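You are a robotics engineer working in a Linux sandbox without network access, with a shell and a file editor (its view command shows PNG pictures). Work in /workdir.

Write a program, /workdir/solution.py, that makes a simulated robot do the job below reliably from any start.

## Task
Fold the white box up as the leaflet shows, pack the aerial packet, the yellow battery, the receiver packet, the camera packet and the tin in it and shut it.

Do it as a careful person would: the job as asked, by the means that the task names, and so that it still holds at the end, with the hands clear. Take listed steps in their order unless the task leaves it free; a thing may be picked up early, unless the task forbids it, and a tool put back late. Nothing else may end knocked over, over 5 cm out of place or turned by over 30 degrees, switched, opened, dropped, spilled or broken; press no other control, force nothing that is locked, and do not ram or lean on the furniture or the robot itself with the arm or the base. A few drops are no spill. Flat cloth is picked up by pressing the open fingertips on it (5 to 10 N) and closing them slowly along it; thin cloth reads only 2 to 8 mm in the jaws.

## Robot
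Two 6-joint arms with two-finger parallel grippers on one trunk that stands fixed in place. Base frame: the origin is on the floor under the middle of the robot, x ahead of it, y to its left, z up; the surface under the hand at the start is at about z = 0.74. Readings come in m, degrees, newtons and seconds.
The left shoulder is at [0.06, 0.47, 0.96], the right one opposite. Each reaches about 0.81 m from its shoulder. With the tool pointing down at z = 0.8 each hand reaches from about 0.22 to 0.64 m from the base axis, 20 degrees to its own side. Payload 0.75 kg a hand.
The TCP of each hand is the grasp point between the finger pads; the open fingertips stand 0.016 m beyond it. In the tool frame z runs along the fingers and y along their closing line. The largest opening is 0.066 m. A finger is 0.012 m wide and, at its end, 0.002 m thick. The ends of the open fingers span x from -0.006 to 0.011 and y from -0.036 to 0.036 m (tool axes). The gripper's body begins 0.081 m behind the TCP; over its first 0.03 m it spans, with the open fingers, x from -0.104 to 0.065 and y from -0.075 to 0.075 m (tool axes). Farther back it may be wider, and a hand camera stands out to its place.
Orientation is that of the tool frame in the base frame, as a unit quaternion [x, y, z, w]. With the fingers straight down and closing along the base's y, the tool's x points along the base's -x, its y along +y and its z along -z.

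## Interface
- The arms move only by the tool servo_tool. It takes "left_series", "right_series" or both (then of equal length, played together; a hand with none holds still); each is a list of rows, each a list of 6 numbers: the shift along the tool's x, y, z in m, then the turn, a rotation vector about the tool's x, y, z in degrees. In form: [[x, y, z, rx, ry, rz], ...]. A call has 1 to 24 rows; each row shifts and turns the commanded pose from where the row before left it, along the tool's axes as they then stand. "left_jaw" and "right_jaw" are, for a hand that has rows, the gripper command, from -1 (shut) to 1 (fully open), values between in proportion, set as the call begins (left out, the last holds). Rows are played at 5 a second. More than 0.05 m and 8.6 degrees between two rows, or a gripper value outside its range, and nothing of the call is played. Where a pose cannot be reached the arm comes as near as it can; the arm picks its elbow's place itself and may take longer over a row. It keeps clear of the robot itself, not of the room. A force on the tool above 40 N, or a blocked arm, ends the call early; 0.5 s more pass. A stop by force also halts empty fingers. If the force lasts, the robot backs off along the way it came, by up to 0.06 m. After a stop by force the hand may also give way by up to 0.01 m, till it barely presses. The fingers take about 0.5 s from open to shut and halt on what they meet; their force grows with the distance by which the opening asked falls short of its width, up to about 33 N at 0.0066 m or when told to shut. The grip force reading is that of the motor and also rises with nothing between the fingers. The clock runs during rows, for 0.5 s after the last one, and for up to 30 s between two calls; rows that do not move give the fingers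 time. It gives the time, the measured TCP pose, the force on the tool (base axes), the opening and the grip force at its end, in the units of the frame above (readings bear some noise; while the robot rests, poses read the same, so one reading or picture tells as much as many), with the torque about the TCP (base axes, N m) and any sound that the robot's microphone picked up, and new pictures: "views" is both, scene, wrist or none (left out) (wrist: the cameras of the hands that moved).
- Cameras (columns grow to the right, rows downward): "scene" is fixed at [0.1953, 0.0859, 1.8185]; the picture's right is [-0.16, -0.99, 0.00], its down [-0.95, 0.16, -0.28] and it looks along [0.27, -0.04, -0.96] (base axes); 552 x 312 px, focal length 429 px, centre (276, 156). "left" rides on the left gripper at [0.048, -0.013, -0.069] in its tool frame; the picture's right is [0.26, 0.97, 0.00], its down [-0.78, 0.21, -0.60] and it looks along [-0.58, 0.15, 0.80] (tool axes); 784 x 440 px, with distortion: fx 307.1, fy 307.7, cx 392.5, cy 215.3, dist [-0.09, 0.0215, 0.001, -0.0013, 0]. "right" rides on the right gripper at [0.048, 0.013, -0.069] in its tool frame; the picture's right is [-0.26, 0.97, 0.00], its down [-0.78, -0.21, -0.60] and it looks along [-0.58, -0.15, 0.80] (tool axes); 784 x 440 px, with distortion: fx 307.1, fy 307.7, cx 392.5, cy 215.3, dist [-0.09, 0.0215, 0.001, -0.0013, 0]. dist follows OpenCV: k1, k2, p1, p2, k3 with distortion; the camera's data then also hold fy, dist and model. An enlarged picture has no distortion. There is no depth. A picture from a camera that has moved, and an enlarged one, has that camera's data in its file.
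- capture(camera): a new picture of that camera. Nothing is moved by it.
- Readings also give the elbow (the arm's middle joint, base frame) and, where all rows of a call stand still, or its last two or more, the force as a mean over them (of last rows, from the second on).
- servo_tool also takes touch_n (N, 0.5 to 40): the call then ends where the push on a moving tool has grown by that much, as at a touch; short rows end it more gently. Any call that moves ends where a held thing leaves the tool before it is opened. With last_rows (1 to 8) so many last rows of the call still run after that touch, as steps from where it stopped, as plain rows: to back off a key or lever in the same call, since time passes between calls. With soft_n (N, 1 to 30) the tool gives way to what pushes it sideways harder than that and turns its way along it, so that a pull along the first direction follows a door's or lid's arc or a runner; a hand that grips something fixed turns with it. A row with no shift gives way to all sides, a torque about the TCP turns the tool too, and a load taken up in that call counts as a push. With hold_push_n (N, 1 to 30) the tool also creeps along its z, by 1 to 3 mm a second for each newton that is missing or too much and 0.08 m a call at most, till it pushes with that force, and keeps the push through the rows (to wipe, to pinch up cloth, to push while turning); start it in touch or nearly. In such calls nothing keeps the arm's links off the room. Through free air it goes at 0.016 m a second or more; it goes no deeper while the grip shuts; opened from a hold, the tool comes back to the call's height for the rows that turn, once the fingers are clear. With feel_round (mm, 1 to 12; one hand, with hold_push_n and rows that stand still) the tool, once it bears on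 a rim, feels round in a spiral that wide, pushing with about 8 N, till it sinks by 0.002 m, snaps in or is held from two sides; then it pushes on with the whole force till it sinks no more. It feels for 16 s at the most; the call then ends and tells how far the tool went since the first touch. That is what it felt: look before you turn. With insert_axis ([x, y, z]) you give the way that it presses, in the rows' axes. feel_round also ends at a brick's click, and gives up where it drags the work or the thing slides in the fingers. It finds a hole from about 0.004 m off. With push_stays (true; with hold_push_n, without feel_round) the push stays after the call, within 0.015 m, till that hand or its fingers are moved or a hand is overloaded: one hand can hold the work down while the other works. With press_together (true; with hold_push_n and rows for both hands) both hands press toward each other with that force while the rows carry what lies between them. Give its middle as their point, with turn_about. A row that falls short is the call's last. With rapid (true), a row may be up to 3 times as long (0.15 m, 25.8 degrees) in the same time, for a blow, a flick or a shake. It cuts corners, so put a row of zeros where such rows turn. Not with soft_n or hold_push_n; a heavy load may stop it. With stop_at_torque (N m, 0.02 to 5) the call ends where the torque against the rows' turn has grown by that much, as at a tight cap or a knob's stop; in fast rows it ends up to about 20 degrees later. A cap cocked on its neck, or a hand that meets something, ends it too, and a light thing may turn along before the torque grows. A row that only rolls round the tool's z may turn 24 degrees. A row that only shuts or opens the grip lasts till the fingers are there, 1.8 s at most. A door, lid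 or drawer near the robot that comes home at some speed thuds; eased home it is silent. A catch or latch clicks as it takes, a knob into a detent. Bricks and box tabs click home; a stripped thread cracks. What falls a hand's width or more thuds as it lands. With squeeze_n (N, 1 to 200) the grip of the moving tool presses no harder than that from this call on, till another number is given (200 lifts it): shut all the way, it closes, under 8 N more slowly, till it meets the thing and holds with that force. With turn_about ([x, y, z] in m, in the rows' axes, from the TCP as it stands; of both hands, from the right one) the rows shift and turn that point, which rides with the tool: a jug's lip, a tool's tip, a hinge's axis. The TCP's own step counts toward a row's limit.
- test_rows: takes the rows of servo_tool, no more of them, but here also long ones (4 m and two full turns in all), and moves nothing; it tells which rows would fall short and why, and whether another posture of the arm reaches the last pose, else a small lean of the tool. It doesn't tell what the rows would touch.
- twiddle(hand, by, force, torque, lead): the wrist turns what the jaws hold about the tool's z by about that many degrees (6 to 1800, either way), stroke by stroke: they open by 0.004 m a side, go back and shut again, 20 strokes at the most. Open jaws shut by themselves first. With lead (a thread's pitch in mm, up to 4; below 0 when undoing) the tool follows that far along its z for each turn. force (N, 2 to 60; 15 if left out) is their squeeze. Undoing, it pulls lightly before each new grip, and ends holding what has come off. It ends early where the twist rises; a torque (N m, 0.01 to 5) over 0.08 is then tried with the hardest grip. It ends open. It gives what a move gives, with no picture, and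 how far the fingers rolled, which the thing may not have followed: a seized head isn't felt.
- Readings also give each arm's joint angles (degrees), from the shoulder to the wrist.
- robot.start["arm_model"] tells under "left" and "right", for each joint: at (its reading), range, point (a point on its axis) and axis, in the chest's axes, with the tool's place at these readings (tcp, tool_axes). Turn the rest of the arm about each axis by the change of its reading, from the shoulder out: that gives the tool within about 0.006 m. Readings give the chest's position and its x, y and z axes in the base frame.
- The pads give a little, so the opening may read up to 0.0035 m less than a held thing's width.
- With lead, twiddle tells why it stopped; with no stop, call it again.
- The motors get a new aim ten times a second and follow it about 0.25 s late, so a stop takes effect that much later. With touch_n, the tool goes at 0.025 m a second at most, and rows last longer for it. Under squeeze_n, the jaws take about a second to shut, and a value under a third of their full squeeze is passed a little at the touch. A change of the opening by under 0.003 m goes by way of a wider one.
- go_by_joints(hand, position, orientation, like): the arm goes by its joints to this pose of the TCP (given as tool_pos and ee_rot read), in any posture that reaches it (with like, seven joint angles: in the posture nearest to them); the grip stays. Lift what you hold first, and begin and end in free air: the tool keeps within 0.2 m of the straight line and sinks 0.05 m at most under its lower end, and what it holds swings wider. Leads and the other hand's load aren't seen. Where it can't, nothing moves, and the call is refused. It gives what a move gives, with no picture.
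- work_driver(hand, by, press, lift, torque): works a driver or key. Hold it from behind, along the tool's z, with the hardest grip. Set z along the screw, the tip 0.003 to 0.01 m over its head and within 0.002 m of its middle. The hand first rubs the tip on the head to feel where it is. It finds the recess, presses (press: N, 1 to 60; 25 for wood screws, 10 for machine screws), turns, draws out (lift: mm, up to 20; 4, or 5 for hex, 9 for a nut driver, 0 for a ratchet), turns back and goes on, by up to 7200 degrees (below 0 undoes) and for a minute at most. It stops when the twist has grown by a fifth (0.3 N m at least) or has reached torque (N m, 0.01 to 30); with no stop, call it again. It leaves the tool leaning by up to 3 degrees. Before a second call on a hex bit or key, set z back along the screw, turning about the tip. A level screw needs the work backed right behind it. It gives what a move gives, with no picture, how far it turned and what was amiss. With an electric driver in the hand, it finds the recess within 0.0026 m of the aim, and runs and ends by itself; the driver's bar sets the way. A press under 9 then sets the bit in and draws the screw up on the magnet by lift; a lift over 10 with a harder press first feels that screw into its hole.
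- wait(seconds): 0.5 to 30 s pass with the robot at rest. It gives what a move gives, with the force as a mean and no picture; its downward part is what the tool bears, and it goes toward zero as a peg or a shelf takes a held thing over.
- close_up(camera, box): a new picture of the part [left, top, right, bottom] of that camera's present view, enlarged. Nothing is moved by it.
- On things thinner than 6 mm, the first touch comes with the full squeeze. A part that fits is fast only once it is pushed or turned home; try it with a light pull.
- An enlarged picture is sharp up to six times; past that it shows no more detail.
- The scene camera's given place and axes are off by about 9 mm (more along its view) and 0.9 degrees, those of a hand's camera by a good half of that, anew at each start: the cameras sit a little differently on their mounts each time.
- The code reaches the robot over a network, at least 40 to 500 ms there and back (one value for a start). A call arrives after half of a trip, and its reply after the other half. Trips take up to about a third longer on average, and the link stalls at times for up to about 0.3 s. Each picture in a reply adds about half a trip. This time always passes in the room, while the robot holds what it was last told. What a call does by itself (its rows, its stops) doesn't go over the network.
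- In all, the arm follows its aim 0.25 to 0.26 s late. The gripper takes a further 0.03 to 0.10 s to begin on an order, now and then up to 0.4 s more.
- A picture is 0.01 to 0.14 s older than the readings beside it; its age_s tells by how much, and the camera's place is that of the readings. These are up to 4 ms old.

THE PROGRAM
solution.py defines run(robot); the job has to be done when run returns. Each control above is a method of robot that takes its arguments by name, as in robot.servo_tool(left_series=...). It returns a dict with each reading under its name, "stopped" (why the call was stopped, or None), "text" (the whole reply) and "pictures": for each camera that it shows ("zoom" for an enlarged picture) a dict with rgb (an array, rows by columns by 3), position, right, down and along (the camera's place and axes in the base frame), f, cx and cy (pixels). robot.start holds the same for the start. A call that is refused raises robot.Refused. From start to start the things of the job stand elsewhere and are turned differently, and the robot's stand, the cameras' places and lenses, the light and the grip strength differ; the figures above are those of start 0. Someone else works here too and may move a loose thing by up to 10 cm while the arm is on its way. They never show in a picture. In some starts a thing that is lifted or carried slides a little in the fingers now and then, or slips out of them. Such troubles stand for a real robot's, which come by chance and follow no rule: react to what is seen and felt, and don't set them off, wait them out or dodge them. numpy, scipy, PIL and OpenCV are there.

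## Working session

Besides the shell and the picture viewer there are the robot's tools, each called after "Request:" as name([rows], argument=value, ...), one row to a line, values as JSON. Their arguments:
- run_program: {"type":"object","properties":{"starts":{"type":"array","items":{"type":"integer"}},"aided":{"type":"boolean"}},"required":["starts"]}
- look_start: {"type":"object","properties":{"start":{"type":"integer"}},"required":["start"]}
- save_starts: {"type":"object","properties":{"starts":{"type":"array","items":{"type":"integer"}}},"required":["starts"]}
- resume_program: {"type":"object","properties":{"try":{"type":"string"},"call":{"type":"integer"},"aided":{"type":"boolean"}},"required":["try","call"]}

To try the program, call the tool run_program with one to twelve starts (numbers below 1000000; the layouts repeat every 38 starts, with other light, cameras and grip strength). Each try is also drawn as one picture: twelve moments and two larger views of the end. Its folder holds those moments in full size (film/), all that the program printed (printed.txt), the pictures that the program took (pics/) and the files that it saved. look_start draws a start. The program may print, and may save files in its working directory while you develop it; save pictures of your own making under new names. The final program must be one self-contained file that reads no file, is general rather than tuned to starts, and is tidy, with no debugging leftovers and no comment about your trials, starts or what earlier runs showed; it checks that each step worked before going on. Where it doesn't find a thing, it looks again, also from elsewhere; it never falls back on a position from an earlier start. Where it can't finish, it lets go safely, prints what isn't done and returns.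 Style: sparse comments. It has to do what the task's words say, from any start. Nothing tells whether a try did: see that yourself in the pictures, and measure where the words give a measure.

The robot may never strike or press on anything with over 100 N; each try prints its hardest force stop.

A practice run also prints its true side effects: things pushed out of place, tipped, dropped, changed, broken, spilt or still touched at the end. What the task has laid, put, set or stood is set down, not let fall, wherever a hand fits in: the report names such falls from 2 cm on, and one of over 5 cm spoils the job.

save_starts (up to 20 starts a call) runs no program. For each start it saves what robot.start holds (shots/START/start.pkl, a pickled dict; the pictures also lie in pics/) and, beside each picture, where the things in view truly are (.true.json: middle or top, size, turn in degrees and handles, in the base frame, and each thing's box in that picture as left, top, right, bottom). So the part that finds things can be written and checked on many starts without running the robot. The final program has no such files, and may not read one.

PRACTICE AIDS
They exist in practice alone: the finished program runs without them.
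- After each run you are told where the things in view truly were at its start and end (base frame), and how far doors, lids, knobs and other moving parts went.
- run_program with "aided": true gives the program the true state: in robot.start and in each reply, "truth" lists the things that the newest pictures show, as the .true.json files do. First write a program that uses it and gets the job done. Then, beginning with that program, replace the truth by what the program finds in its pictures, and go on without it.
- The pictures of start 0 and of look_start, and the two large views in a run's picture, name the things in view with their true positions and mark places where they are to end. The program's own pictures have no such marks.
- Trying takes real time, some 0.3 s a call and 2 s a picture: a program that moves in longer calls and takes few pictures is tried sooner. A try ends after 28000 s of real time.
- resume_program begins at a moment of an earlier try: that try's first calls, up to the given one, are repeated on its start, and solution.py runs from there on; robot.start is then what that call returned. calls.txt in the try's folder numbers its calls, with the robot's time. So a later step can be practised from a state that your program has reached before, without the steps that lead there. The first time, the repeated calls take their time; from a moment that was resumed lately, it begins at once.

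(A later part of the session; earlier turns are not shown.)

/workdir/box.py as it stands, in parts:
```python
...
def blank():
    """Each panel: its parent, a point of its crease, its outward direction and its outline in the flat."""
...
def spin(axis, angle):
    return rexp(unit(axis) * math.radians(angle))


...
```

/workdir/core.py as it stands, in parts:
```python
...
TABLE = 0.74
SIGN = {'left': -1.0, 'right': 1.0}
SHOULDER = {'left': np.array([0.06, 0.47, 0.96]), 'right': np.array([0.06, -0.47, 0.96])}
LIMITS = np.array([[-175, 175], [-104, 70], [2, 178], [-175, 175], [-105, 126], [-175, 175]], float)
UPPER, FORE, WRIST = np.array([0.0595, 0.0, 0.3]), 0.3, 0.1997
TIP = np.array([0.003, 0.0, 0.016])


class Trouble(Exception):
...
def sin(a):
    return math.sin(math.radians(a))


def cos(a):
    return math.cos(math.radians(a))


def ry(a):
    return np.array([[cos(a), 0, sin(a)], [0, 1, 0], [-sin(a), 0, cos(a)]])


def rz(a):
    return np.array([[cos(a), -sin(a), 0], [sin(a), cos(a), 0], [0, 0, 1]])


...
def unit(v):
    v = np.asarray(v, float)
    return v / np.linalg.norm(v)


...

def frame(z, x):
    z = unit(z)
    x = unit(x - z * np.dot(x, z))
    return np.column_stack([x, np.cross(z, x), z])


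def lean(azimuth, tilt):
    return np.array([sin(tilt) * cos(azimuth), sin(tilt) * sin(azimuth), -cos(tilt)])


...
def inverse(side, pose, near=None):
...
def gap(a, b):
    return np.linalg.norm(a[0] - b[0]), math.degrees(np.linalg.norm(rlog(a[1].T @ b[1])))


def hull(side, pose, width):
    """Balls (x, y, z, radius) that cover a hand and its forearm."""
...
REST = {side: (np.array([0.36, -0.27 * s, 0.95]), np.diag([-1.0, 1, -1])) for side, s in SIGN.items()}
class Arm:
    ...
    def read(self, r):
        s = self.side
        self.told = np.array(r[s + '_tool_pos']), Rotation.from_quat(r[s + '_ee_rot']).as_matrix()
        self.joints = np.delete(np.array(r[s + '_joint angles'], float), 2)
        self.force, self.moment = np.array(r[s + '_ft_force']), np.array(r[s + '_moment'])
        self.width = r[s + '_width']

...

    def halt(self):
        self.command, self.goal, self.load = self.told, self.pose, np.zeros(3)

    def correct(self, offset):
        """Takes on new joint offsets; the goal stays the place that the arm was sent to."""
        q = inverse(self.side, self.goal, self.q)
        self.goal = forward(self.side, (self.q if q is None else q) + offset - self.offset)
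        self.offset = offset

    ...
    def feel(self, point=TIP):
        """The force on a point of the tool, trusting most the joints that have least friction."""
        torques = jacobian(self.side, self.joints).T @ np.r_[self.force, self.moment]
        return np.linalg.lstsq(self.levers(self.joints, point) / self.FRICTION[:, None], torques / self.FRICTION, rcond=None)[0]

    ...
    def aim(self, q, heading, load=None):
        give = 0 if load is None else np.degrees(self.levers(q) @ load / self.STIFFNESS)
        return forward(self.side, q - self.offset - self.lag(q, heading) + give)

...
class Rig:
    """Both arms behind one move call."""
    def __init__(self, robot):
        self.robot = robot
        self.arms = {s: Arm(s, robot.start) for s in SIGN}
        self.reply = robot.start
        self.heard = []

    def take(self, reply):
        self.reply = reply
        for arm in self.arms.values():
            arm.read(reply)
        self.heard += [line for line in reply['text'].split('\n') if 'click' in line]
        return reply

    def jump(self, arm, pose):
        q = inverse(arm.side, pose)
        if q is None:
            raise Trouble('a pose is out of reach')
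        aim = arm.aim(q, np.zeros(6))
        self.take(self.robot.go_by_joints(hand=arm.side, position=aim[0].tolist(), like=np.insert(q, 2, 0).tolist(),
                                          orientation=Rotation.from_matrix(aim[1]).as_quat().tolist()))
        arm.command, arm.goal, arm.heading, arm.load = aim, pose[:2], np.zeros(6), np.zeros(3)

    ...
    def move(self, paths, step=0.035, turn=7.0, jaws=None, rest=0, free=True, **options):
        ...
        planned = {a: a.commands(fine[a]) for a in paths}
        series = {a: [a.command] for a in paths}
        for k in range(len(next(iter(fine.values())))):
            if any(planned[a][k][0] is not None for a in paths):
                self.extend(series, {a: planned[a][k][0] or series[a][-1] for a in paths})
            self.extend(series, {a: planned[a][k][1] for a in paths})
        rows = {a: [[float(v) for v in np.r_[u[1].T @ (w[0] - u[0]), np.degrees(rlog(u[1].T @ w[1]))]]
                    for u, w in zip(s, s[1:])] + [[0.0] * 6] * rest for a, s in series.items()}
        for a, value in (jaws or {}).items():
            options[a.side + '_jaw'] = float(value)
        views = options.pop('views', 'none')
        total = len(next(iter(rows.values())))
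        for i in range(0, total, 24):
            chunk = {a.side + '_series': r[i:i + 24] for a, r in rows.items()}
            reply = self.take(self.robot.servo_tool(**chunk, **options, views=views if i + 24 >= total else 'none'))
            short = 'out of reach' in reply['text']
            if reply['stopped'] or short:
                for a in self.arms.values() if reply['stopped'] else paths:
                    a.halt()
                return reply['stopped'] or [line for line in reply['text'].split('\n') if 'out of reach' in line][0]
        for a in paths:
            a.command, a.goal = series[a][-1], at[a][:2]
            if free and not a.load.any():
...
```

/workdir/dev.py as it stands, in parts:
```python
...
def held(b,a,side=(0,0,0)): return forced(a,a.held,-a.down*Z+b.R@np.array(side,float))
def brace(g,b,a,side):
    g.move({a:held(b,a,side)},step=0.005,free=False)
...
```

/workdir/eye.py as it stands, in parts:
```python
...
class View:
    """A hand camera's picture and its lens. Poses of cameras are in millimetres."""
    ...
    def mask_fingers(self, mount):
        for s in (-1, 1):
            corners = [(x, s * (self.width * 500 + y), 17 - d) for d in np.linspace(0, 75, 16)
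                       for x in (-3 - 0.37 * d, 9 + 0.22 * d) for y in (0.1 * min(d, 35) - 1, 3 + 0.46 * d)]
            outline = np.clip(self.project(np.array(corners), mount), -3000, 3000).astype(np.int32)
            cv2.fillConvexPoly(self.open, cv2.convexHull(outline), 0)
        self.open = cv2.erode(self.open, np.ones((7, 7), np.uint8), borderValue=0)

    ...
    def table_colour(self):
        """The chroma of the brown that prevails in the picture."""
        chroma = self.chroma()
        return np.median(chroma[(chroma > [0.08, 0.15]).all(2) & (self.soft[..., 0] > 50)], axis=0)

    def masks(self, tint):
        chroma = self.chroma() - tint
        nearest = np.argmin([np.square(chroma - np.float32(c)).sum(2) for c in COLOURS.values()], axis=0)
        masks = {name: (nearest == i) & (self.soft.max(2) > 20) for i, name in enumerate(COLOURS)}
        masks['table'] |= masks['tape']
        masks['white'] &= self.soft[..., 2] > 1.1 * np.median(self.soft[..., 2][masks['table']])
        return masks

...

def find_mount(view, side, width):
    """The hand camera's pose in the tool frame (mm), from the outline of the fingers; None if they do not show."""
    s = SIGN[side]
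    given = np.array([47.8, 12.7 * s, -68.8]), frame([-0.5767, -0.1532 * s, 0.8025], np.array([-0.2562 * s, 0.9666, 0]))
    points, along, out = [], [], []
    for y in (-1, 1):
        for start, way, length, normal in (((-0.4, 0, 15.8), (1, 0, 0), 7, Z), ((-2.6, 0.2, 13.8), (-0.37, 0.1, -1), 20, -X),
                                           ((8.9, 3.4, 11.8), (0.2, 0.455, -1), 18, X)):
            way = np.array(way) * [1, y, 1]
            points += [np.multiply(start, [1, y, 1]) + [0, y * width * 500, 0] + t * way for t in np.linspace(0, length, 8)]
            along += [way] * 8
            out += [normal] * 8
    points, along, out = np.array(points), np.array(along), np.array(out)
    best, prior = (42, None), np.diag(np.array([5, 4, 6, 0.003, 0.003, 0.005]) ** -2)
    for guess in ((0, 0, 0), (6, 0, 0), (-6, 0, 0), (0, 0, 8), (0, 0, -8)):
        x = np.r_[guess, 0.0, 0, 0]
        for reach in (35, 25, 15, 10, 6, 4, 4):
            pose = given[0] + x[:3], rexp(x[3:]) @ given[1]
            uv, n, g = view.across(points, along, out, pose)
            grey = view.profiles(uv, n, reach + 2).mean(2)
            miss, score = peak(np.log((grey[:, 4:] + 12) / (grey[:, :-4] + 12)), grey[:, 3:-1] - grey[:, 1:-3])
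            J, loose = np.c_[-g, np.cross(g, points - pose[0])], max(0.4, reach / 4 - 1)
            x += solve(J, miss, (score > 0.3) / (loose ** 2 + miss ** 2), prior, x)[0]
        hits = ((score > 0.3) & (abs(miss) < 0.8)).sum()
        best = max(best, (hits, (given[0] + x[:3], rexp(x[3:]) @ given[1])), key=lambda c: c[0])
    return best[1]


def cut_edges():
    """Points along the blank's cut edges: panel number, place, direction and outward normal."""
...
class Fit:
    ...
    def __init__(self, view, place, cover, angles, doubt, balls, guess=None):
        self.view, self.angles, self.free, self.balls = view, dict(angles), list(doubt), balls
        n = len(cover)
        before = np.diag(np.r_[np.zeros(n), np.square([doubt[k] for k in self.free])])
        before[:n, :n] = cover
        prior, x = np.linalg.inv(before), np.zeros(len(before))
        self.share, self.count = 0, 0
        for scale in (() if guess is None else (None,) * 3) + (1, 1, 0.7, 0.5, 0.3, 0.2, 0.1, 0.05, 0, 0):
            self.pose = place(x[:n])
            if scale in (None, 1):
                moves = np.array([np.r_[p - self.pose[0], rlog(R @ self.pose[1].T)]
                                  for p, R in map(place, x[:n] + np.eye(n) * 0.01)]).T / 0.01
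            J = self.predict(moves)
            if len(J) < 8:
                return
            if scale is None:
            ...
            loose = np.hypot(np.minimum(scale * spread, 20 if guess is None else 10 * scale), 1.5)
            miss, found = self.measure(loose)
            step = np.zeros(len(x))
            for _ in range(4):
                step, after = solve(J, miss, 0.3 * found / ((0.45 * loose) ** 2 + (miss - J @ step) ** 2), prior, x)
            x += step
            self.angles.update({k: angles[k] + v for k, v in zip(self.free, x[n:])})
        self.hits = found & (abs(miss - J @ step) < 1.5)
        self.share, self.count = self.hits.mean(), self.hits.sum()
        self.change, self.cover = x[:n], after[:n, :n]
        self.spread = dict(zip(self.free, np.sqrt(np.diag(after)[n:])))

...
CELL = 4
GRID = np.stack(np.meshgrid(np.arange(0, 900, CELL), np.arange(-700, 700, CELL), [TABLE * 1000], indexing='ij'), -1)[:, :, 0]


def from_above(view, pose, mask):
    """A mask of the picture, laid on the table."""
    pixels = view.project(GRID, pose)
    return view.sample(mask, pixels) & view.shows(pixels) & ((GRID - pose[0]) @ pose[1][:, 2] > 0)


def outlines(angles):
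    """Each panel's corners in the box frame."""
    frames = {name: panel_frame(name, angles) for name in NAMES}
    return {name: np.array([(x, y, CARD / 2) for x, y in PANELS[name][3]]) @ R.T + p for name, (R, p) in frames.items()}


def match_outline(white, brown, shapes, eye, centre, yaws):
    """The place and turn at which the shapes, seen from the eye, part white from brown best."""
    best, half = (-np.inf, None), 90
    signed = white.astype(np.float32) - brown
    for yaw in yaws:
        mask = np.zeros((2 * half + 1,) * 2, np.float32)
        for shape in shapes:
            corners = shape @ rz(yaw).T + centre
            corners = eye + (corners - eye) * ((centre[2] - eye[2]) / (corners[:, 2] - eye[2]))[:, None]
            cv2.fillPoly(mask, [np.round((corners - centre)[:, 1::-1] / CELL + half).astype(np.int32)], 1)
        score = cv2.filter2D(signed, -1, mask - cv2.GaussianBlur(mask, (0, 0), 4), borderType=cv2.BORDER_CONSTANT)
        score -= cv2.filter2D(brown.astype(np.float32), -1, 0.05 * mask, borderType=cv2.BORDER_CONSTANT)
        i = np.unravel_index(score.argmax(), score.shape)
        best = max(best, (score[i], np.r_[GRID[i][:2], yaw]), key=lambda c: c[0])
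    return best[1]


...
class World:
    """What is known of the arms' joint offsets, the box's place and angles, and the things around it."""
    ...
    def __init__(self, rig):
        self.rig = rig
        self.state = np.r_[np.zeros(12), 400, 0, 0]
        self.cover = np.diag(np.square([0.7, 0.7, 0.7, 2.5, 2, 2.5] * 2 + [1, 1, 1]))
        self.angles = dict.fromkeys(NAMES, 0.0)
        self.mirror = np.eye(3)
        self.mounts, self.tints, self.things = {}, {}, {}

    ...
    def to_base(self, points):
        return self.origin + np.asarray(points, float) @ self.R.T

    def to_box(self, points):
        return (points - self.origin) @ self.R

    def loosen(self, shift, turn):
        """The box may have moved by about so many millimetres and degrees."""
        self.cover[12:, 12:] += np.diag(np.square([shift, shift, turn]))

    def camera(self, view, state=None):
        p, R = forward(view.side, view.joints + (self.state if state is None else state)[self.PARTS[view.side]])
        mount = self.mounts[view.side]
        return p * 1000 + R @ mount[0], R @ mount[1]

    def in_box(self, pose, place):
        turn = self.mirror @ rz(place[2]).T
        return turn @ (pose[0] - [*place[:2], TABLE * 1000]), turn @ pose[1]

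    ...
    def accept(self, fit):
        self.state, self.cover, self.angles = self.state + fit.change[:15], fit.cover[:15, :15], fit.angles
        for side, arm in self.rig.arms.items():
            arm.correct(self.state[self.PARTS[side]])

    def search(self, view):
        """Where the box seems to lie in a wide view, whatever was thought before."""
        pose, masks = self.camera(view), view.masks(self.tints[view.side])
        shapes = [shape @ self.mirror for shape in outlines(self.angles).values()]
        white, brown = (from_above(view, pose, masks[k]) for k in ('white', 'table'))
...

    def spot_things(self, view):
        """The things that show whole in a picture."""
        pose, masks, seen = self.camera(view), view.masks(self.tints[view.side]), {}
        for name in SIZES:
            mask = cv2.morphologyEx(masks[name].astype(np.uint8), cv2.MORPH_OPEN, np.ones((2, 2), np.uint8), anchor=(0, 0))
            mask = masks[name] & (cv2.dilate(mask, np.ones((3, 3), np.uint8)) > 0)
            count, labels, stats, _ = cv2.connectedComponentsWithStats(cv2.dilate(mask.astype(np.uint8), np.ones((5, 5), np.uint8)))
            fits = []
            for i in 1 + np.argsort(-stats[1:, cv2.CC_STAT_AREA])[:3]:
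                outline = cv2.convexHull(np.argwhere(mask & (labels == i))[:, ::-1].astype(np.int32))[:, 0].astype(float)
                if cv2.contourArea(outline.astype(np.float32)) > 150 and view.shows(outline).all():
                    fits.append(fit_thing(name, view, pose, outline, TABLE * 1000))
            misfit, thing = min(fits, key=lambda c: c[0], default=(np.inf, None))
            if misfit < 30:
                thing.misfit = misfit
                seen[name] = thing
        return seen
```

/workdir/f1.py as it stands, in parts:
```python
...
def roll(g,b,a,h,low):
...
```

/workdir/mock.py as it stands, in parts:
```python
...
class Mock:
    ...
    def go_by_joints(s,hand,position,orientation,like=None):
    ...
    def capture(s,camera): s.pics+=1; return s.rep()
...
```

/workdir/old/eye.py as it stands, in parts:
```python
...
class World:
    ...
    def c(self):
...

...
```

```bash
cd /workdir; python3 - <<'E'
s=open('core.py').read()
s=s.replace("""        self.take(self.robot.go_by_joints(hand=arm.side, position=aim[0].tolist(), like=np.insert(q, 2, 0).tolist(),
                                          orientation=Rotation.from_matrix(aim[1]).as_quat().tolist()))
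""","""        try:
            reply = self.take(self.robot.go_by_joints(hand=arm.side, position=aim[0].tolist(), like=np.insert(q, 2, 0).tolist(),
                                                      orientation=Rotation.from_matrix(aim[1]).as_quat().tolist()))
        except self.robot.Refused as refusal:
            raise Trouble(refusal) from None
        if reply['stopped']:
            self.halt()
            raise Trouble(reply['stopped'])
""")
s=s.replace("""    def jump(self, arm, pose):""","""    def halt(self):
        for arm in self.arms.values():
            arm.halt()

    def wait(self, seconds):
        self.take(self.robot.wait(seconds=seconds))

    def jump(self, arm, pose):""")
s=s.replace("""        self.reply = robot.start
        self.heard = []
""","""        self.clicks = 0
""")
s=s.replace("        self.reply = reply\n","")
s=s.replace("""        self.heard += [line for line in reply['text'].split('\\n') if 'click' in line]
""","""        self.clicks += sum(line.count('click') for line in reply['text'].split('\\n') if 'heard' in line)
""")
s=s.replace("""        views = options.pop('views', 'none')
        total = len(next(iter(rows.values())))
        for i in range(0, total, 24):
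""","""        for i in range(0, len(next(iter(rows.values()))), 24):
""")
s=s.replace("**chunk, **options, views=views if i + 24 >= total else 'none'))","**chunk, **options))")
s=s.replace("""        for a, value in (jaws or {}).items():
            options[a.side + '_jaw'] = float(value)
""","""        for a, width in (jaws or {}).items():
            options[a.side + '_jaw'] = float(np.clip(2 * width / OPEN - 1, -1, 1))
""")
s=s.replace("TIP = np.array([0.003, 0.0, 0.016])\n","TIP = np.array([0.003, 0.0, 0.016])\nOPEN = 66\n")
s=s.replace("""def frame(z, x):""","""def azimuth(v):
    return math.degrees(math.atan2(v[1], v[0]))


def frame(z, x):""")
s=s.replace("""def lean(azimuth, tilt):
    return np.array([sin(tilt) * cos(azimuth), sin(tilt) * sin(azimuth), -cos(tilt)])
""","""def pointing(toward, tilt):
    \"\"\"A tool that points down and, by tilt, toward an azimuth; it closes across that, with its camera below.\"\"\"
    return rz(toward) @ ry(180 - tilt)
""")
open('core.py','w').write(s)
E
python3 -c "
from core import *
print(pointing(0,0).round(2), pointing(-90,20).round(2), frame([0,-sin(20),-cos(20)],np.array([0,1.,0])).round(2),sep='\n')"; grep -h -m3 heard runs/043_start9/*.txt | head -3
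cat > hand.py <<'E'
from eye import *

# ---------------------------------------------------------------- the hands at the box

def shovel(out, lean, tilt, along):
    """A tool that closes across an edge; it leans outward by lean and points along the edge by tilt."""
    return spin(np.cross(Z, out), lean) @ pointing(azimuth(along), tilt)


def within_reach(side, pose):
    q = inverse(side, pose)
    return q is not None and q[2] > 38 and (q > LIMITS[:, 0] + 4).all() and (q < LIMITS[:, 1] - 4).all()


class Bench:
    """Both hands at work. Places (mm), turns and forces are in the box frame unless called base."""

    def __init__(self, robot):
        self.rig = Rig(robot)
        self.world = World(self.rig)
        self.holder, self.held, self.down = None, None, 0
        self.leaflet = np.zeros((0, 2))

    def arm(self, end):
        """The arm at the lid's end (1) or at the front end (-1)."""
        return self.rig.arms['left' if end * self.world.mirror[1, 1] > 0 else 'right']

    def corner(self, R, facing, width):
        """In the tool frame: the shut fingertips, or the lowest corner of the pad that faces this way."""
        if facing is None:
            return TIP
        side = -np.sign(R[:, 1] @ self.world.R @ facing)
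        return TIP + [0.005 * np.clip(-10 * R[2, 0], -1, 1), side * width / 2000, 0]

    def pose(self, point, R, facing=None, width=OPEN, load=(0, 0, 0)):
        R = self.world.R @ R @ self.world.mirror
        return self.world.to_base(point) / 1000 - R @ self.corner(R, facing, width), R, self.world.R @ load

    def where(self, arm, facing=None):
        p, R = arm.pose
        return self.world.to_box(1000 * (p + R @ self.corner(R, facing, 1000 * arm.width)))

    def felt(self, arm):
        return arm.feel() @ self.world.R

    def move(self, paths, brace=None, **options):
        """A move, while the holding hand pushes sideways by brace. Card that leaves the jaws is no reason to stop."""
        paths = {a: path if isinstance(path, list) else [path] for a, path in paths.items()}
        for _ in range(4):
            if self.holder:
                load = self.world.R @ ((0, 0, 0) if brace is None else brace) - self.down * Z
                paths[self.holder] = [(*self.held, load)]
            stop = self.rig.move(paths, **options)
            if stop is None:
                return
            if 'left the tool' not in stop:
                break
            paths = {a: path[int(np.argmin([gap(a.pose, p)[0] for p in path])):] for a, path in paths.items()}
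        raise Trouble(stop)

    def press(self, paths, **options):
        self.move(paths, **{'step': 0.008, 'free': False, **options})

    def rise(self, arm, height=130):
        short = TABLE + height / 1000 - arm.goal[0][2]
        if short > 0.01:
            self.move({arm: (arm.goal[0] + short * Z, arm.goal[1])})

    def travel(self, arm, pose, width=None):
        self.rise(arm, 100)
        self.rig.travel(arm, pose)
        if width is not None and abs(1000 * arm.width - width) > 2:
            self.move({arm: pose}, jaws={arm: width}, rest=2)

    def park(self, *arms):
        for arm in arms:
            if arm is self.holder:
                self.let_go()
            if gap(arm.goal, REST[arm.side])[0] > 0.01:
                self.travel(arm, REST[arm.side])

    def hold(self, arm, point, R, force=22):
        """Holds the box down with shut fingertips."""
        if self.holder is arm and np.linalg.norm(self.where(arm)[:2] - point) < 9:
            return
        self.park(*(a for a in self.rig.arms.values() if a is not arm))
        self.let_go()
        self.travel(arm, self.pose([*point, 120], R), 0)
        self.move({arm: [self.pose([*point, z], R) for z in (40, 11)]}, step=0.02)
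        self.holder, self.held, self.down = arm, self.pose([*point, 5], R)[:2], 0.6 * force
        for _ in range(6):
            self.press({})
            missing = force - self.felt(arm)[2]
            if missing < 2:
                return
            self.down += 0.7 * missing
        raise Trouble('the card was not felt under the holding hand')

    def let_go(self):
        if self.holder:
            arm, self.holder = self.holder, None
            self.move({arm: [self.held, (self.held[0] + 0.1 * Z, self.held[1])]}, step=0.02)

    def retreat(self):
        """Takes both hands off whatever they touch, backward along the fingers and up."""
        self.holder = None
        self.rig.halt()
        for arm in self.rig.arms.values():
            p, R = arm.pose
            if p[2] < TABLE + 0.12:
                self.rig.move({arm: (p, R)}, jaws={arm: 1000 * arm.width + 10}, rest=2)
                back = p - 0.04 * R[:, 2]
                self.rig.move({arm: [(back, R), (np.r_[back[:2], max(back[2], TABLE + 0.14)], R)]}, step=0.015)

    # ------------------------------------------------------------ looking

    def shoot(self, arm):
        self.rig.wait(0.6)
        view = View(self.rig.robot.capture(camera=arm.side)['pictures'][arm.side], arm)
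        other = next(a for a in self.rig.arms.values() if a is not arm)
        view.balls = hull(other.side, other.pose, other.width)
        view.mask_fingers(self.world.mounts.get(arm.side) or given_mount(arm.side))
        return view

    def gaze(self, arm, target, distance, toward, tilt):
        """The pose from which a point (base frame) shows above the open fingers."""
        p, C = self.world.mounts.get(arm.side) or given_mount(arm.side)
        for more in range(0, 40, 4):
            R = toward(tilt + more) if callable(toward) else pointing(toward, tilt + more)
            pose = (target - R @ (p + distance * C @ unit([0, -0.33, 1]))) / 1000, R
            if within_reach(arm.side, pose):
                return pose
        raise Trouble('no place to look from')

    def bearing(self, arm, point):
        return azimuth(point / 1000 - SHOULDER[arm.side])

    def wide_view(self, arm, target):
        inward = SIGN[arm.side] * X
        self.travel(arm, self.gaze(arm, np.r_[target, 1000 * TABLE], 430, lambda t: spin(inward, t) @ pointing(0, -8), 4), OPEN)
        return self.shoot(arm)

    def top_view(self, end, target, distance=240, tilt=8):
        arm = self.arm(end)
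        self.travel(arm, self.gaze(arm, self.world.to_base(target), distance, azimuth(self.world.R @ Y * -end), tilt), OPEN)
        return self.shoot(arm)

    def track(self, view, doubt=None, moved=(2, 0.7)):
        """Updates the box's place, and the doubted angles, from a picture; False if it does not fit."""
        self.world.loosen(*moved)
        fit = self.world.fit(view, doubt)
        if fit.good:
            self.world.accept(fit)
        return fit.good

    def look(self, arm, doubt=None):
        if not self.track(self.shoot(arm), doubt):
            raise Trouble('the box is not where it was')

    def find_box(self, arm, mirrors=None):
        """Searches the table for the box; returns the picture that showed it."""
        world = self.world
        self.park(*(a for a in self.rig.arms.values() if a is not arm))
        for shift in ((0, 0), (-50, -90 * SIGN[arm.side]), (60, -40 * SIGN[arm.side])):
            view = self.wide_view(arm, world.to_base([0, 50, 0])[:2] * (mirrors is None) + np.array([390, 0]) * (mirrors is not None) + shift)
            self.adjust_camera(view)
            fits, before = [], (world.state.copy(), world.cover.copy())
            for mirror in mirrors or [world.mirror]:
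                world.mirror = mirror
                place = world.search(view)
                world.state[12:] = place
                world.loosen(60, 20)
                fits.append((world.fit(view, guess=world.in_box(world.camera(view), place)), mirror, place))
                world.state, world.cover = before[0].copy(), before[1].copy()
            fit, world.mirror, place = max(fits, key=lambda c: c[0].count * c[0].share)
            if fit.good and fit.count > 50:
                world.state[12:] = place
                world.accept(fit)
                return view
        raise Trouble('the box was not found')

    def adjust_camera(self, view):
        """Learns the table's colour and, from the clearest picture of the fingers, how the camera sits."""
        world = self.world
        if view.side not in world.tints:
            world.tints[view.side], world.clearest[view.side] = view.table_colour(), 0
            world.mounts[view.side] = given_mount(view.side)
        clearness, mount = find_mount(view)
        if clearness > world.clearest[view.side]:
            world.clearest[view.side], world.mounts[view.side] = clearness, mount

    def calibrate(self):
        """Finds the flat blank and the leaflet, and learns from them where the hands truly are."""
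        world, arms = self.world, list(self.rig.arms.values())
        self.move({arm: arm.goal for arm in arms}, jaws=dict.fromkeys(arms, OPEN), rest=2)
        views = []
        for arm in arms[::-1]:
            views.append(self.find_box(arm, None if views else [np.diag([1.0, m, 1]) for m in (1, -1)]))
            end = 1 if arm is self.arm(1) else -1
            for across, height, tilt in ((0, 150, 8), (-45, 80, 20), (50, 70, 10)):
                point = np.array([across, 60 + 125 * end, height])
                point += max(0, 300 - world.to_base(point)[0]) * X
                self.travel(arm, self.pose(point, pointing(-90 * end, tilt)))
                view = self.shoot(arm)
                self.adjust_camera(view)
                self.track(view, moved=(0, 0))
            if world.clearest[arm.side] < 40:
                raise Trouble('the fingers do not show in their camera')
        self.leaflet = np.vstack([world.leaflet_foot(view) for view in views])
        return views

    # ------------------------------------------------------------ sliding the box

    def home(self, x=398):
        return np.array([x, -67 * self.world.mirror[1, 1], 0])

    def room_behind(self, points, margin):
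        """How far from the robot the box may lie before these points of it come near the leaflet."""
        points = np.asarray(points, float)[:, :2] @ self.world.mirror[:2, :2] + self.home(0)[:2]
        apart = self.leaflet[:, None] - points
        return apart[..., 0][abs(apart[..., 1]) < margin + 10].min(initial=1000) - margin

    def station(self, near, far, along=(0, 0)):
        """Has the box lie square and where the fingers can work from -near to far across it, at these places along it."""
        card = np.vstack([np.linspace(shape, np.roll(shape, 1, 0), 8).reshape(-1, 3) for shape in outlines(self.world.angles).values()])
        work = [(far, y) for y in np.linspace(*along, 12)]
        most = min(558 - far, 420, self.room_behind(work, 28), self.room_behind(card, 5))
        least = min(238 + near, most - 14)
        goal = self.home(np.clip(398, least + 7, most - 7))
        for attempt in range(7):
            x, y, yaw = self.world.place
            slack = max(0, attempt - 3)
            if least - 2 * slack <= x <= most + 2 * slack and abs(y - goal[1]) < 11 + 2 * slack and abs(yaw) < 3 + slack:
                return
            self.slide(goal)
        raise Trouble('the box could not be slid into place')

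    def slide(self, goal):
        """Drags the box by two fingertips, as far apart as its flat parts allow."""
        world, spots = self.world, {}
        self.let_go()
        for end, y, wide in ((1, *((302, 55) if world.angles['flap'] < 6 else (245, 45))),
                             (-1, *((-160, 65) if world.angles['front'] < 6 else (-15, 0)))):
            arm = self.arm(end)
            point = np.array([np.clip(385 - world.to_base([0, y, 0])[0], -wide, wide), y, 0])
            toward = self.bearing(arm, world.to_base(point)) if wide else azimuth(world.R @ Y)
            spots[arm] = point, pointing(toward, 10 if wide else 20)

        def poses(place, height, pushes):
            turn = rz(place[2]) @ world.mirror
            return {arm: ((np.r_[place[:2], 1000 * TABLE + height] + turn @ point) / 1000 - R @ TIP, R, -pushes[arm] * Z)
                    for arm, (point, R) in spots.items()}

        start, pushes = world.place.copy(), dict.fromkeys(spots, 0.0)
        for arm, pose in poses(start, 100, pushes).items():
            self.travel(arm, pose, 0)
        self.move(poses(start, 12, pushes), step=0.02)
        pushes = dict.fromkeys(spots, 5.0)
        steps = 2 + int(np.linalg.norm((goal - start) * [1, 1, 4]) / 18)
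        for t in np.r_[0, np.linspace(0, 1, steps)]:
            self.press(poses(start + t * (goal - start), 4, pushes), step=0.006)
            for arm in spots:
                pushes[arm] += np.clip(0.5 * (9 - arm.feel()[2]), -5, 3)
        self.press(poses(goal, 4, pushes), step=0.006)
        self.move(poses(goal, 100, dict.fromkeys(spots, 0.0)), step=0.02)
        world.state[12:] = goal
        world.loosen(*(0.15 * np.array([np.linalg.norm((goal - start) * [1, 1, 3]), abs(goal - start)[2]]) + [4, 1]))
        self.park(self.arm(1))
        if not self.track(self.top_view(-1, [0, -60, 0], 280)):
            self.find_box(self.arm(-1))
E
python3 - <<'E'
s=open('/workdir/eye.py').read()
a=s.index('def find_mount'); b=s.index('    points, along, out = [], [], []')
s=s[:a]+'''def given_mount(side):
    s = SIGN[side]
    return np.array([47.8, 12.7 * s, -68.8]), frame([-0.5767, -0.1532 * s, 0.8025], np.array([-0.2562 * s, 0.9666, 0]))


def find_mount(view):
    """The hand camera's pose in the tool frame, from the outline of the fingers, after the number of points that fit it."""
    given, width = given_mount(view.side), view.width
'''+s[b:]
s=s.replace("best, prior = (42, None),","best, prior = (0, given),").replace("""key=lambda c: c[0])
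    return best[1]


def cut_edges""","""key=lambda c: c[0])
    return best


def cut_edges""")
s=s.replace("self.share, self.count = 0, 0\n","self.share, self.count, self.good = 0, 0, False\n")
s=s.replace("self.share, self.count = self.hits.mean(), self.hits.sum()\n","self.share, self.count = self.hits.mean(), self.hits.sum()\n        self.good = self.share > 0.3 and self.count > 10\n")
s=s.replace("self.mounts, self.tints, self.things = {}, {}, {}","self.mounts, self.clearest, self.tints, self.things = {}, {}, {}, {}")
s=s.replace("""        i = np.unravel_index(score.argmax(), score.shape)""","""        i = np.unravel_index(np.where(WITHIN, score, -np.inf).argmax(), score.shape)""")
s=s.replace("""def from_above(""","""WITHIN = (abs(GRID[..., 0] - 400) < 180) & (abs(GRID[..., 1]) < 280)


def from_above(""").replace("[:, :, 0]\n\n\nWITHIN","[:, :, 0]\nWITHIN")
s=s.replace("""    def spot_things(""","""    def footprint(self, place, margin):
        \"\"\"The cells of the table within a margin of the box, if it lay at this place.\"\"\"
        mask = np.ones(GRID.shape[:2], np.uint8)
        for shape in outlines(self.angles).values():
            corners = (shape @ (rz(place[2]) @ self.mirror).T)[:, :2] + place[:2] - GRID[0, 0, :2]
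            cv2.fillPoly(mask, [np.round(corners[:, ::-1] / CELL).astype(np.int32)], 0)
        return cv2.distanceTransform(mask, cv2.DIST_L2, 5) * CELL < margin

    def leaflet_foot(self, view):
        \"\"\"Points (base frame) of the near edge of what is white behind the flat blank.\"\"\"
        white = from_above(view, self.camera(view), view.masks(self.tints[view.side])['white'])
        white &= ~self.footprint(self.place, 18) & (GRID[..., 0] > 470) & (abs(GRID[..., 1]) < 450)
        white = cv2.morphologyEx(white.astype(np.uint8), cv2.MORPH_OPEN, np.ones((3, 3), np.uint8))
        _, labels, stats, _ = cv2.connectedComponentsWithStats(white)
        white = (white > 0) & (stats[labels, cv2.CC_STAT_AREA] > 150)
        columns = np.flatnonzero(white.any(0))
        return GRID[white.argmax(0)[columns], columns, :2]

    def spot_things(""")
s=s.replace("""            if misfit < 30:
                thing.misfit = misfit
""","""            if misfit < 2.6:
""")
s=s.replace("""            misfit, thing = min(fits, key=lambda c: c[0], default=(np.inf, None))""","""            fits = [f for f in fits if min(np.linalg.norm(f[1].centre - 1000 * p) for p in SHOULDER.values()) < 800]
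            misfit, thing = min(fits, key=lambda c: c[0], default=(np.inf, None))""")
open('/workdir/eye.py','w').write(s)
E
```

```text
[[-1.  0.  0.]
 [ 0.  1.  0.]
 [-0.  0. -1.]]
[[-0.    1.    0.  ]
 [ 0.94  0.   -0.34]
 [-0.34  0.   -0.94]]
[[ 0.    1.    0.  ]
 [ 0.94  0.   -0.34]
 [-0.34  0.   -0.94]]
>> heard: click, click
```

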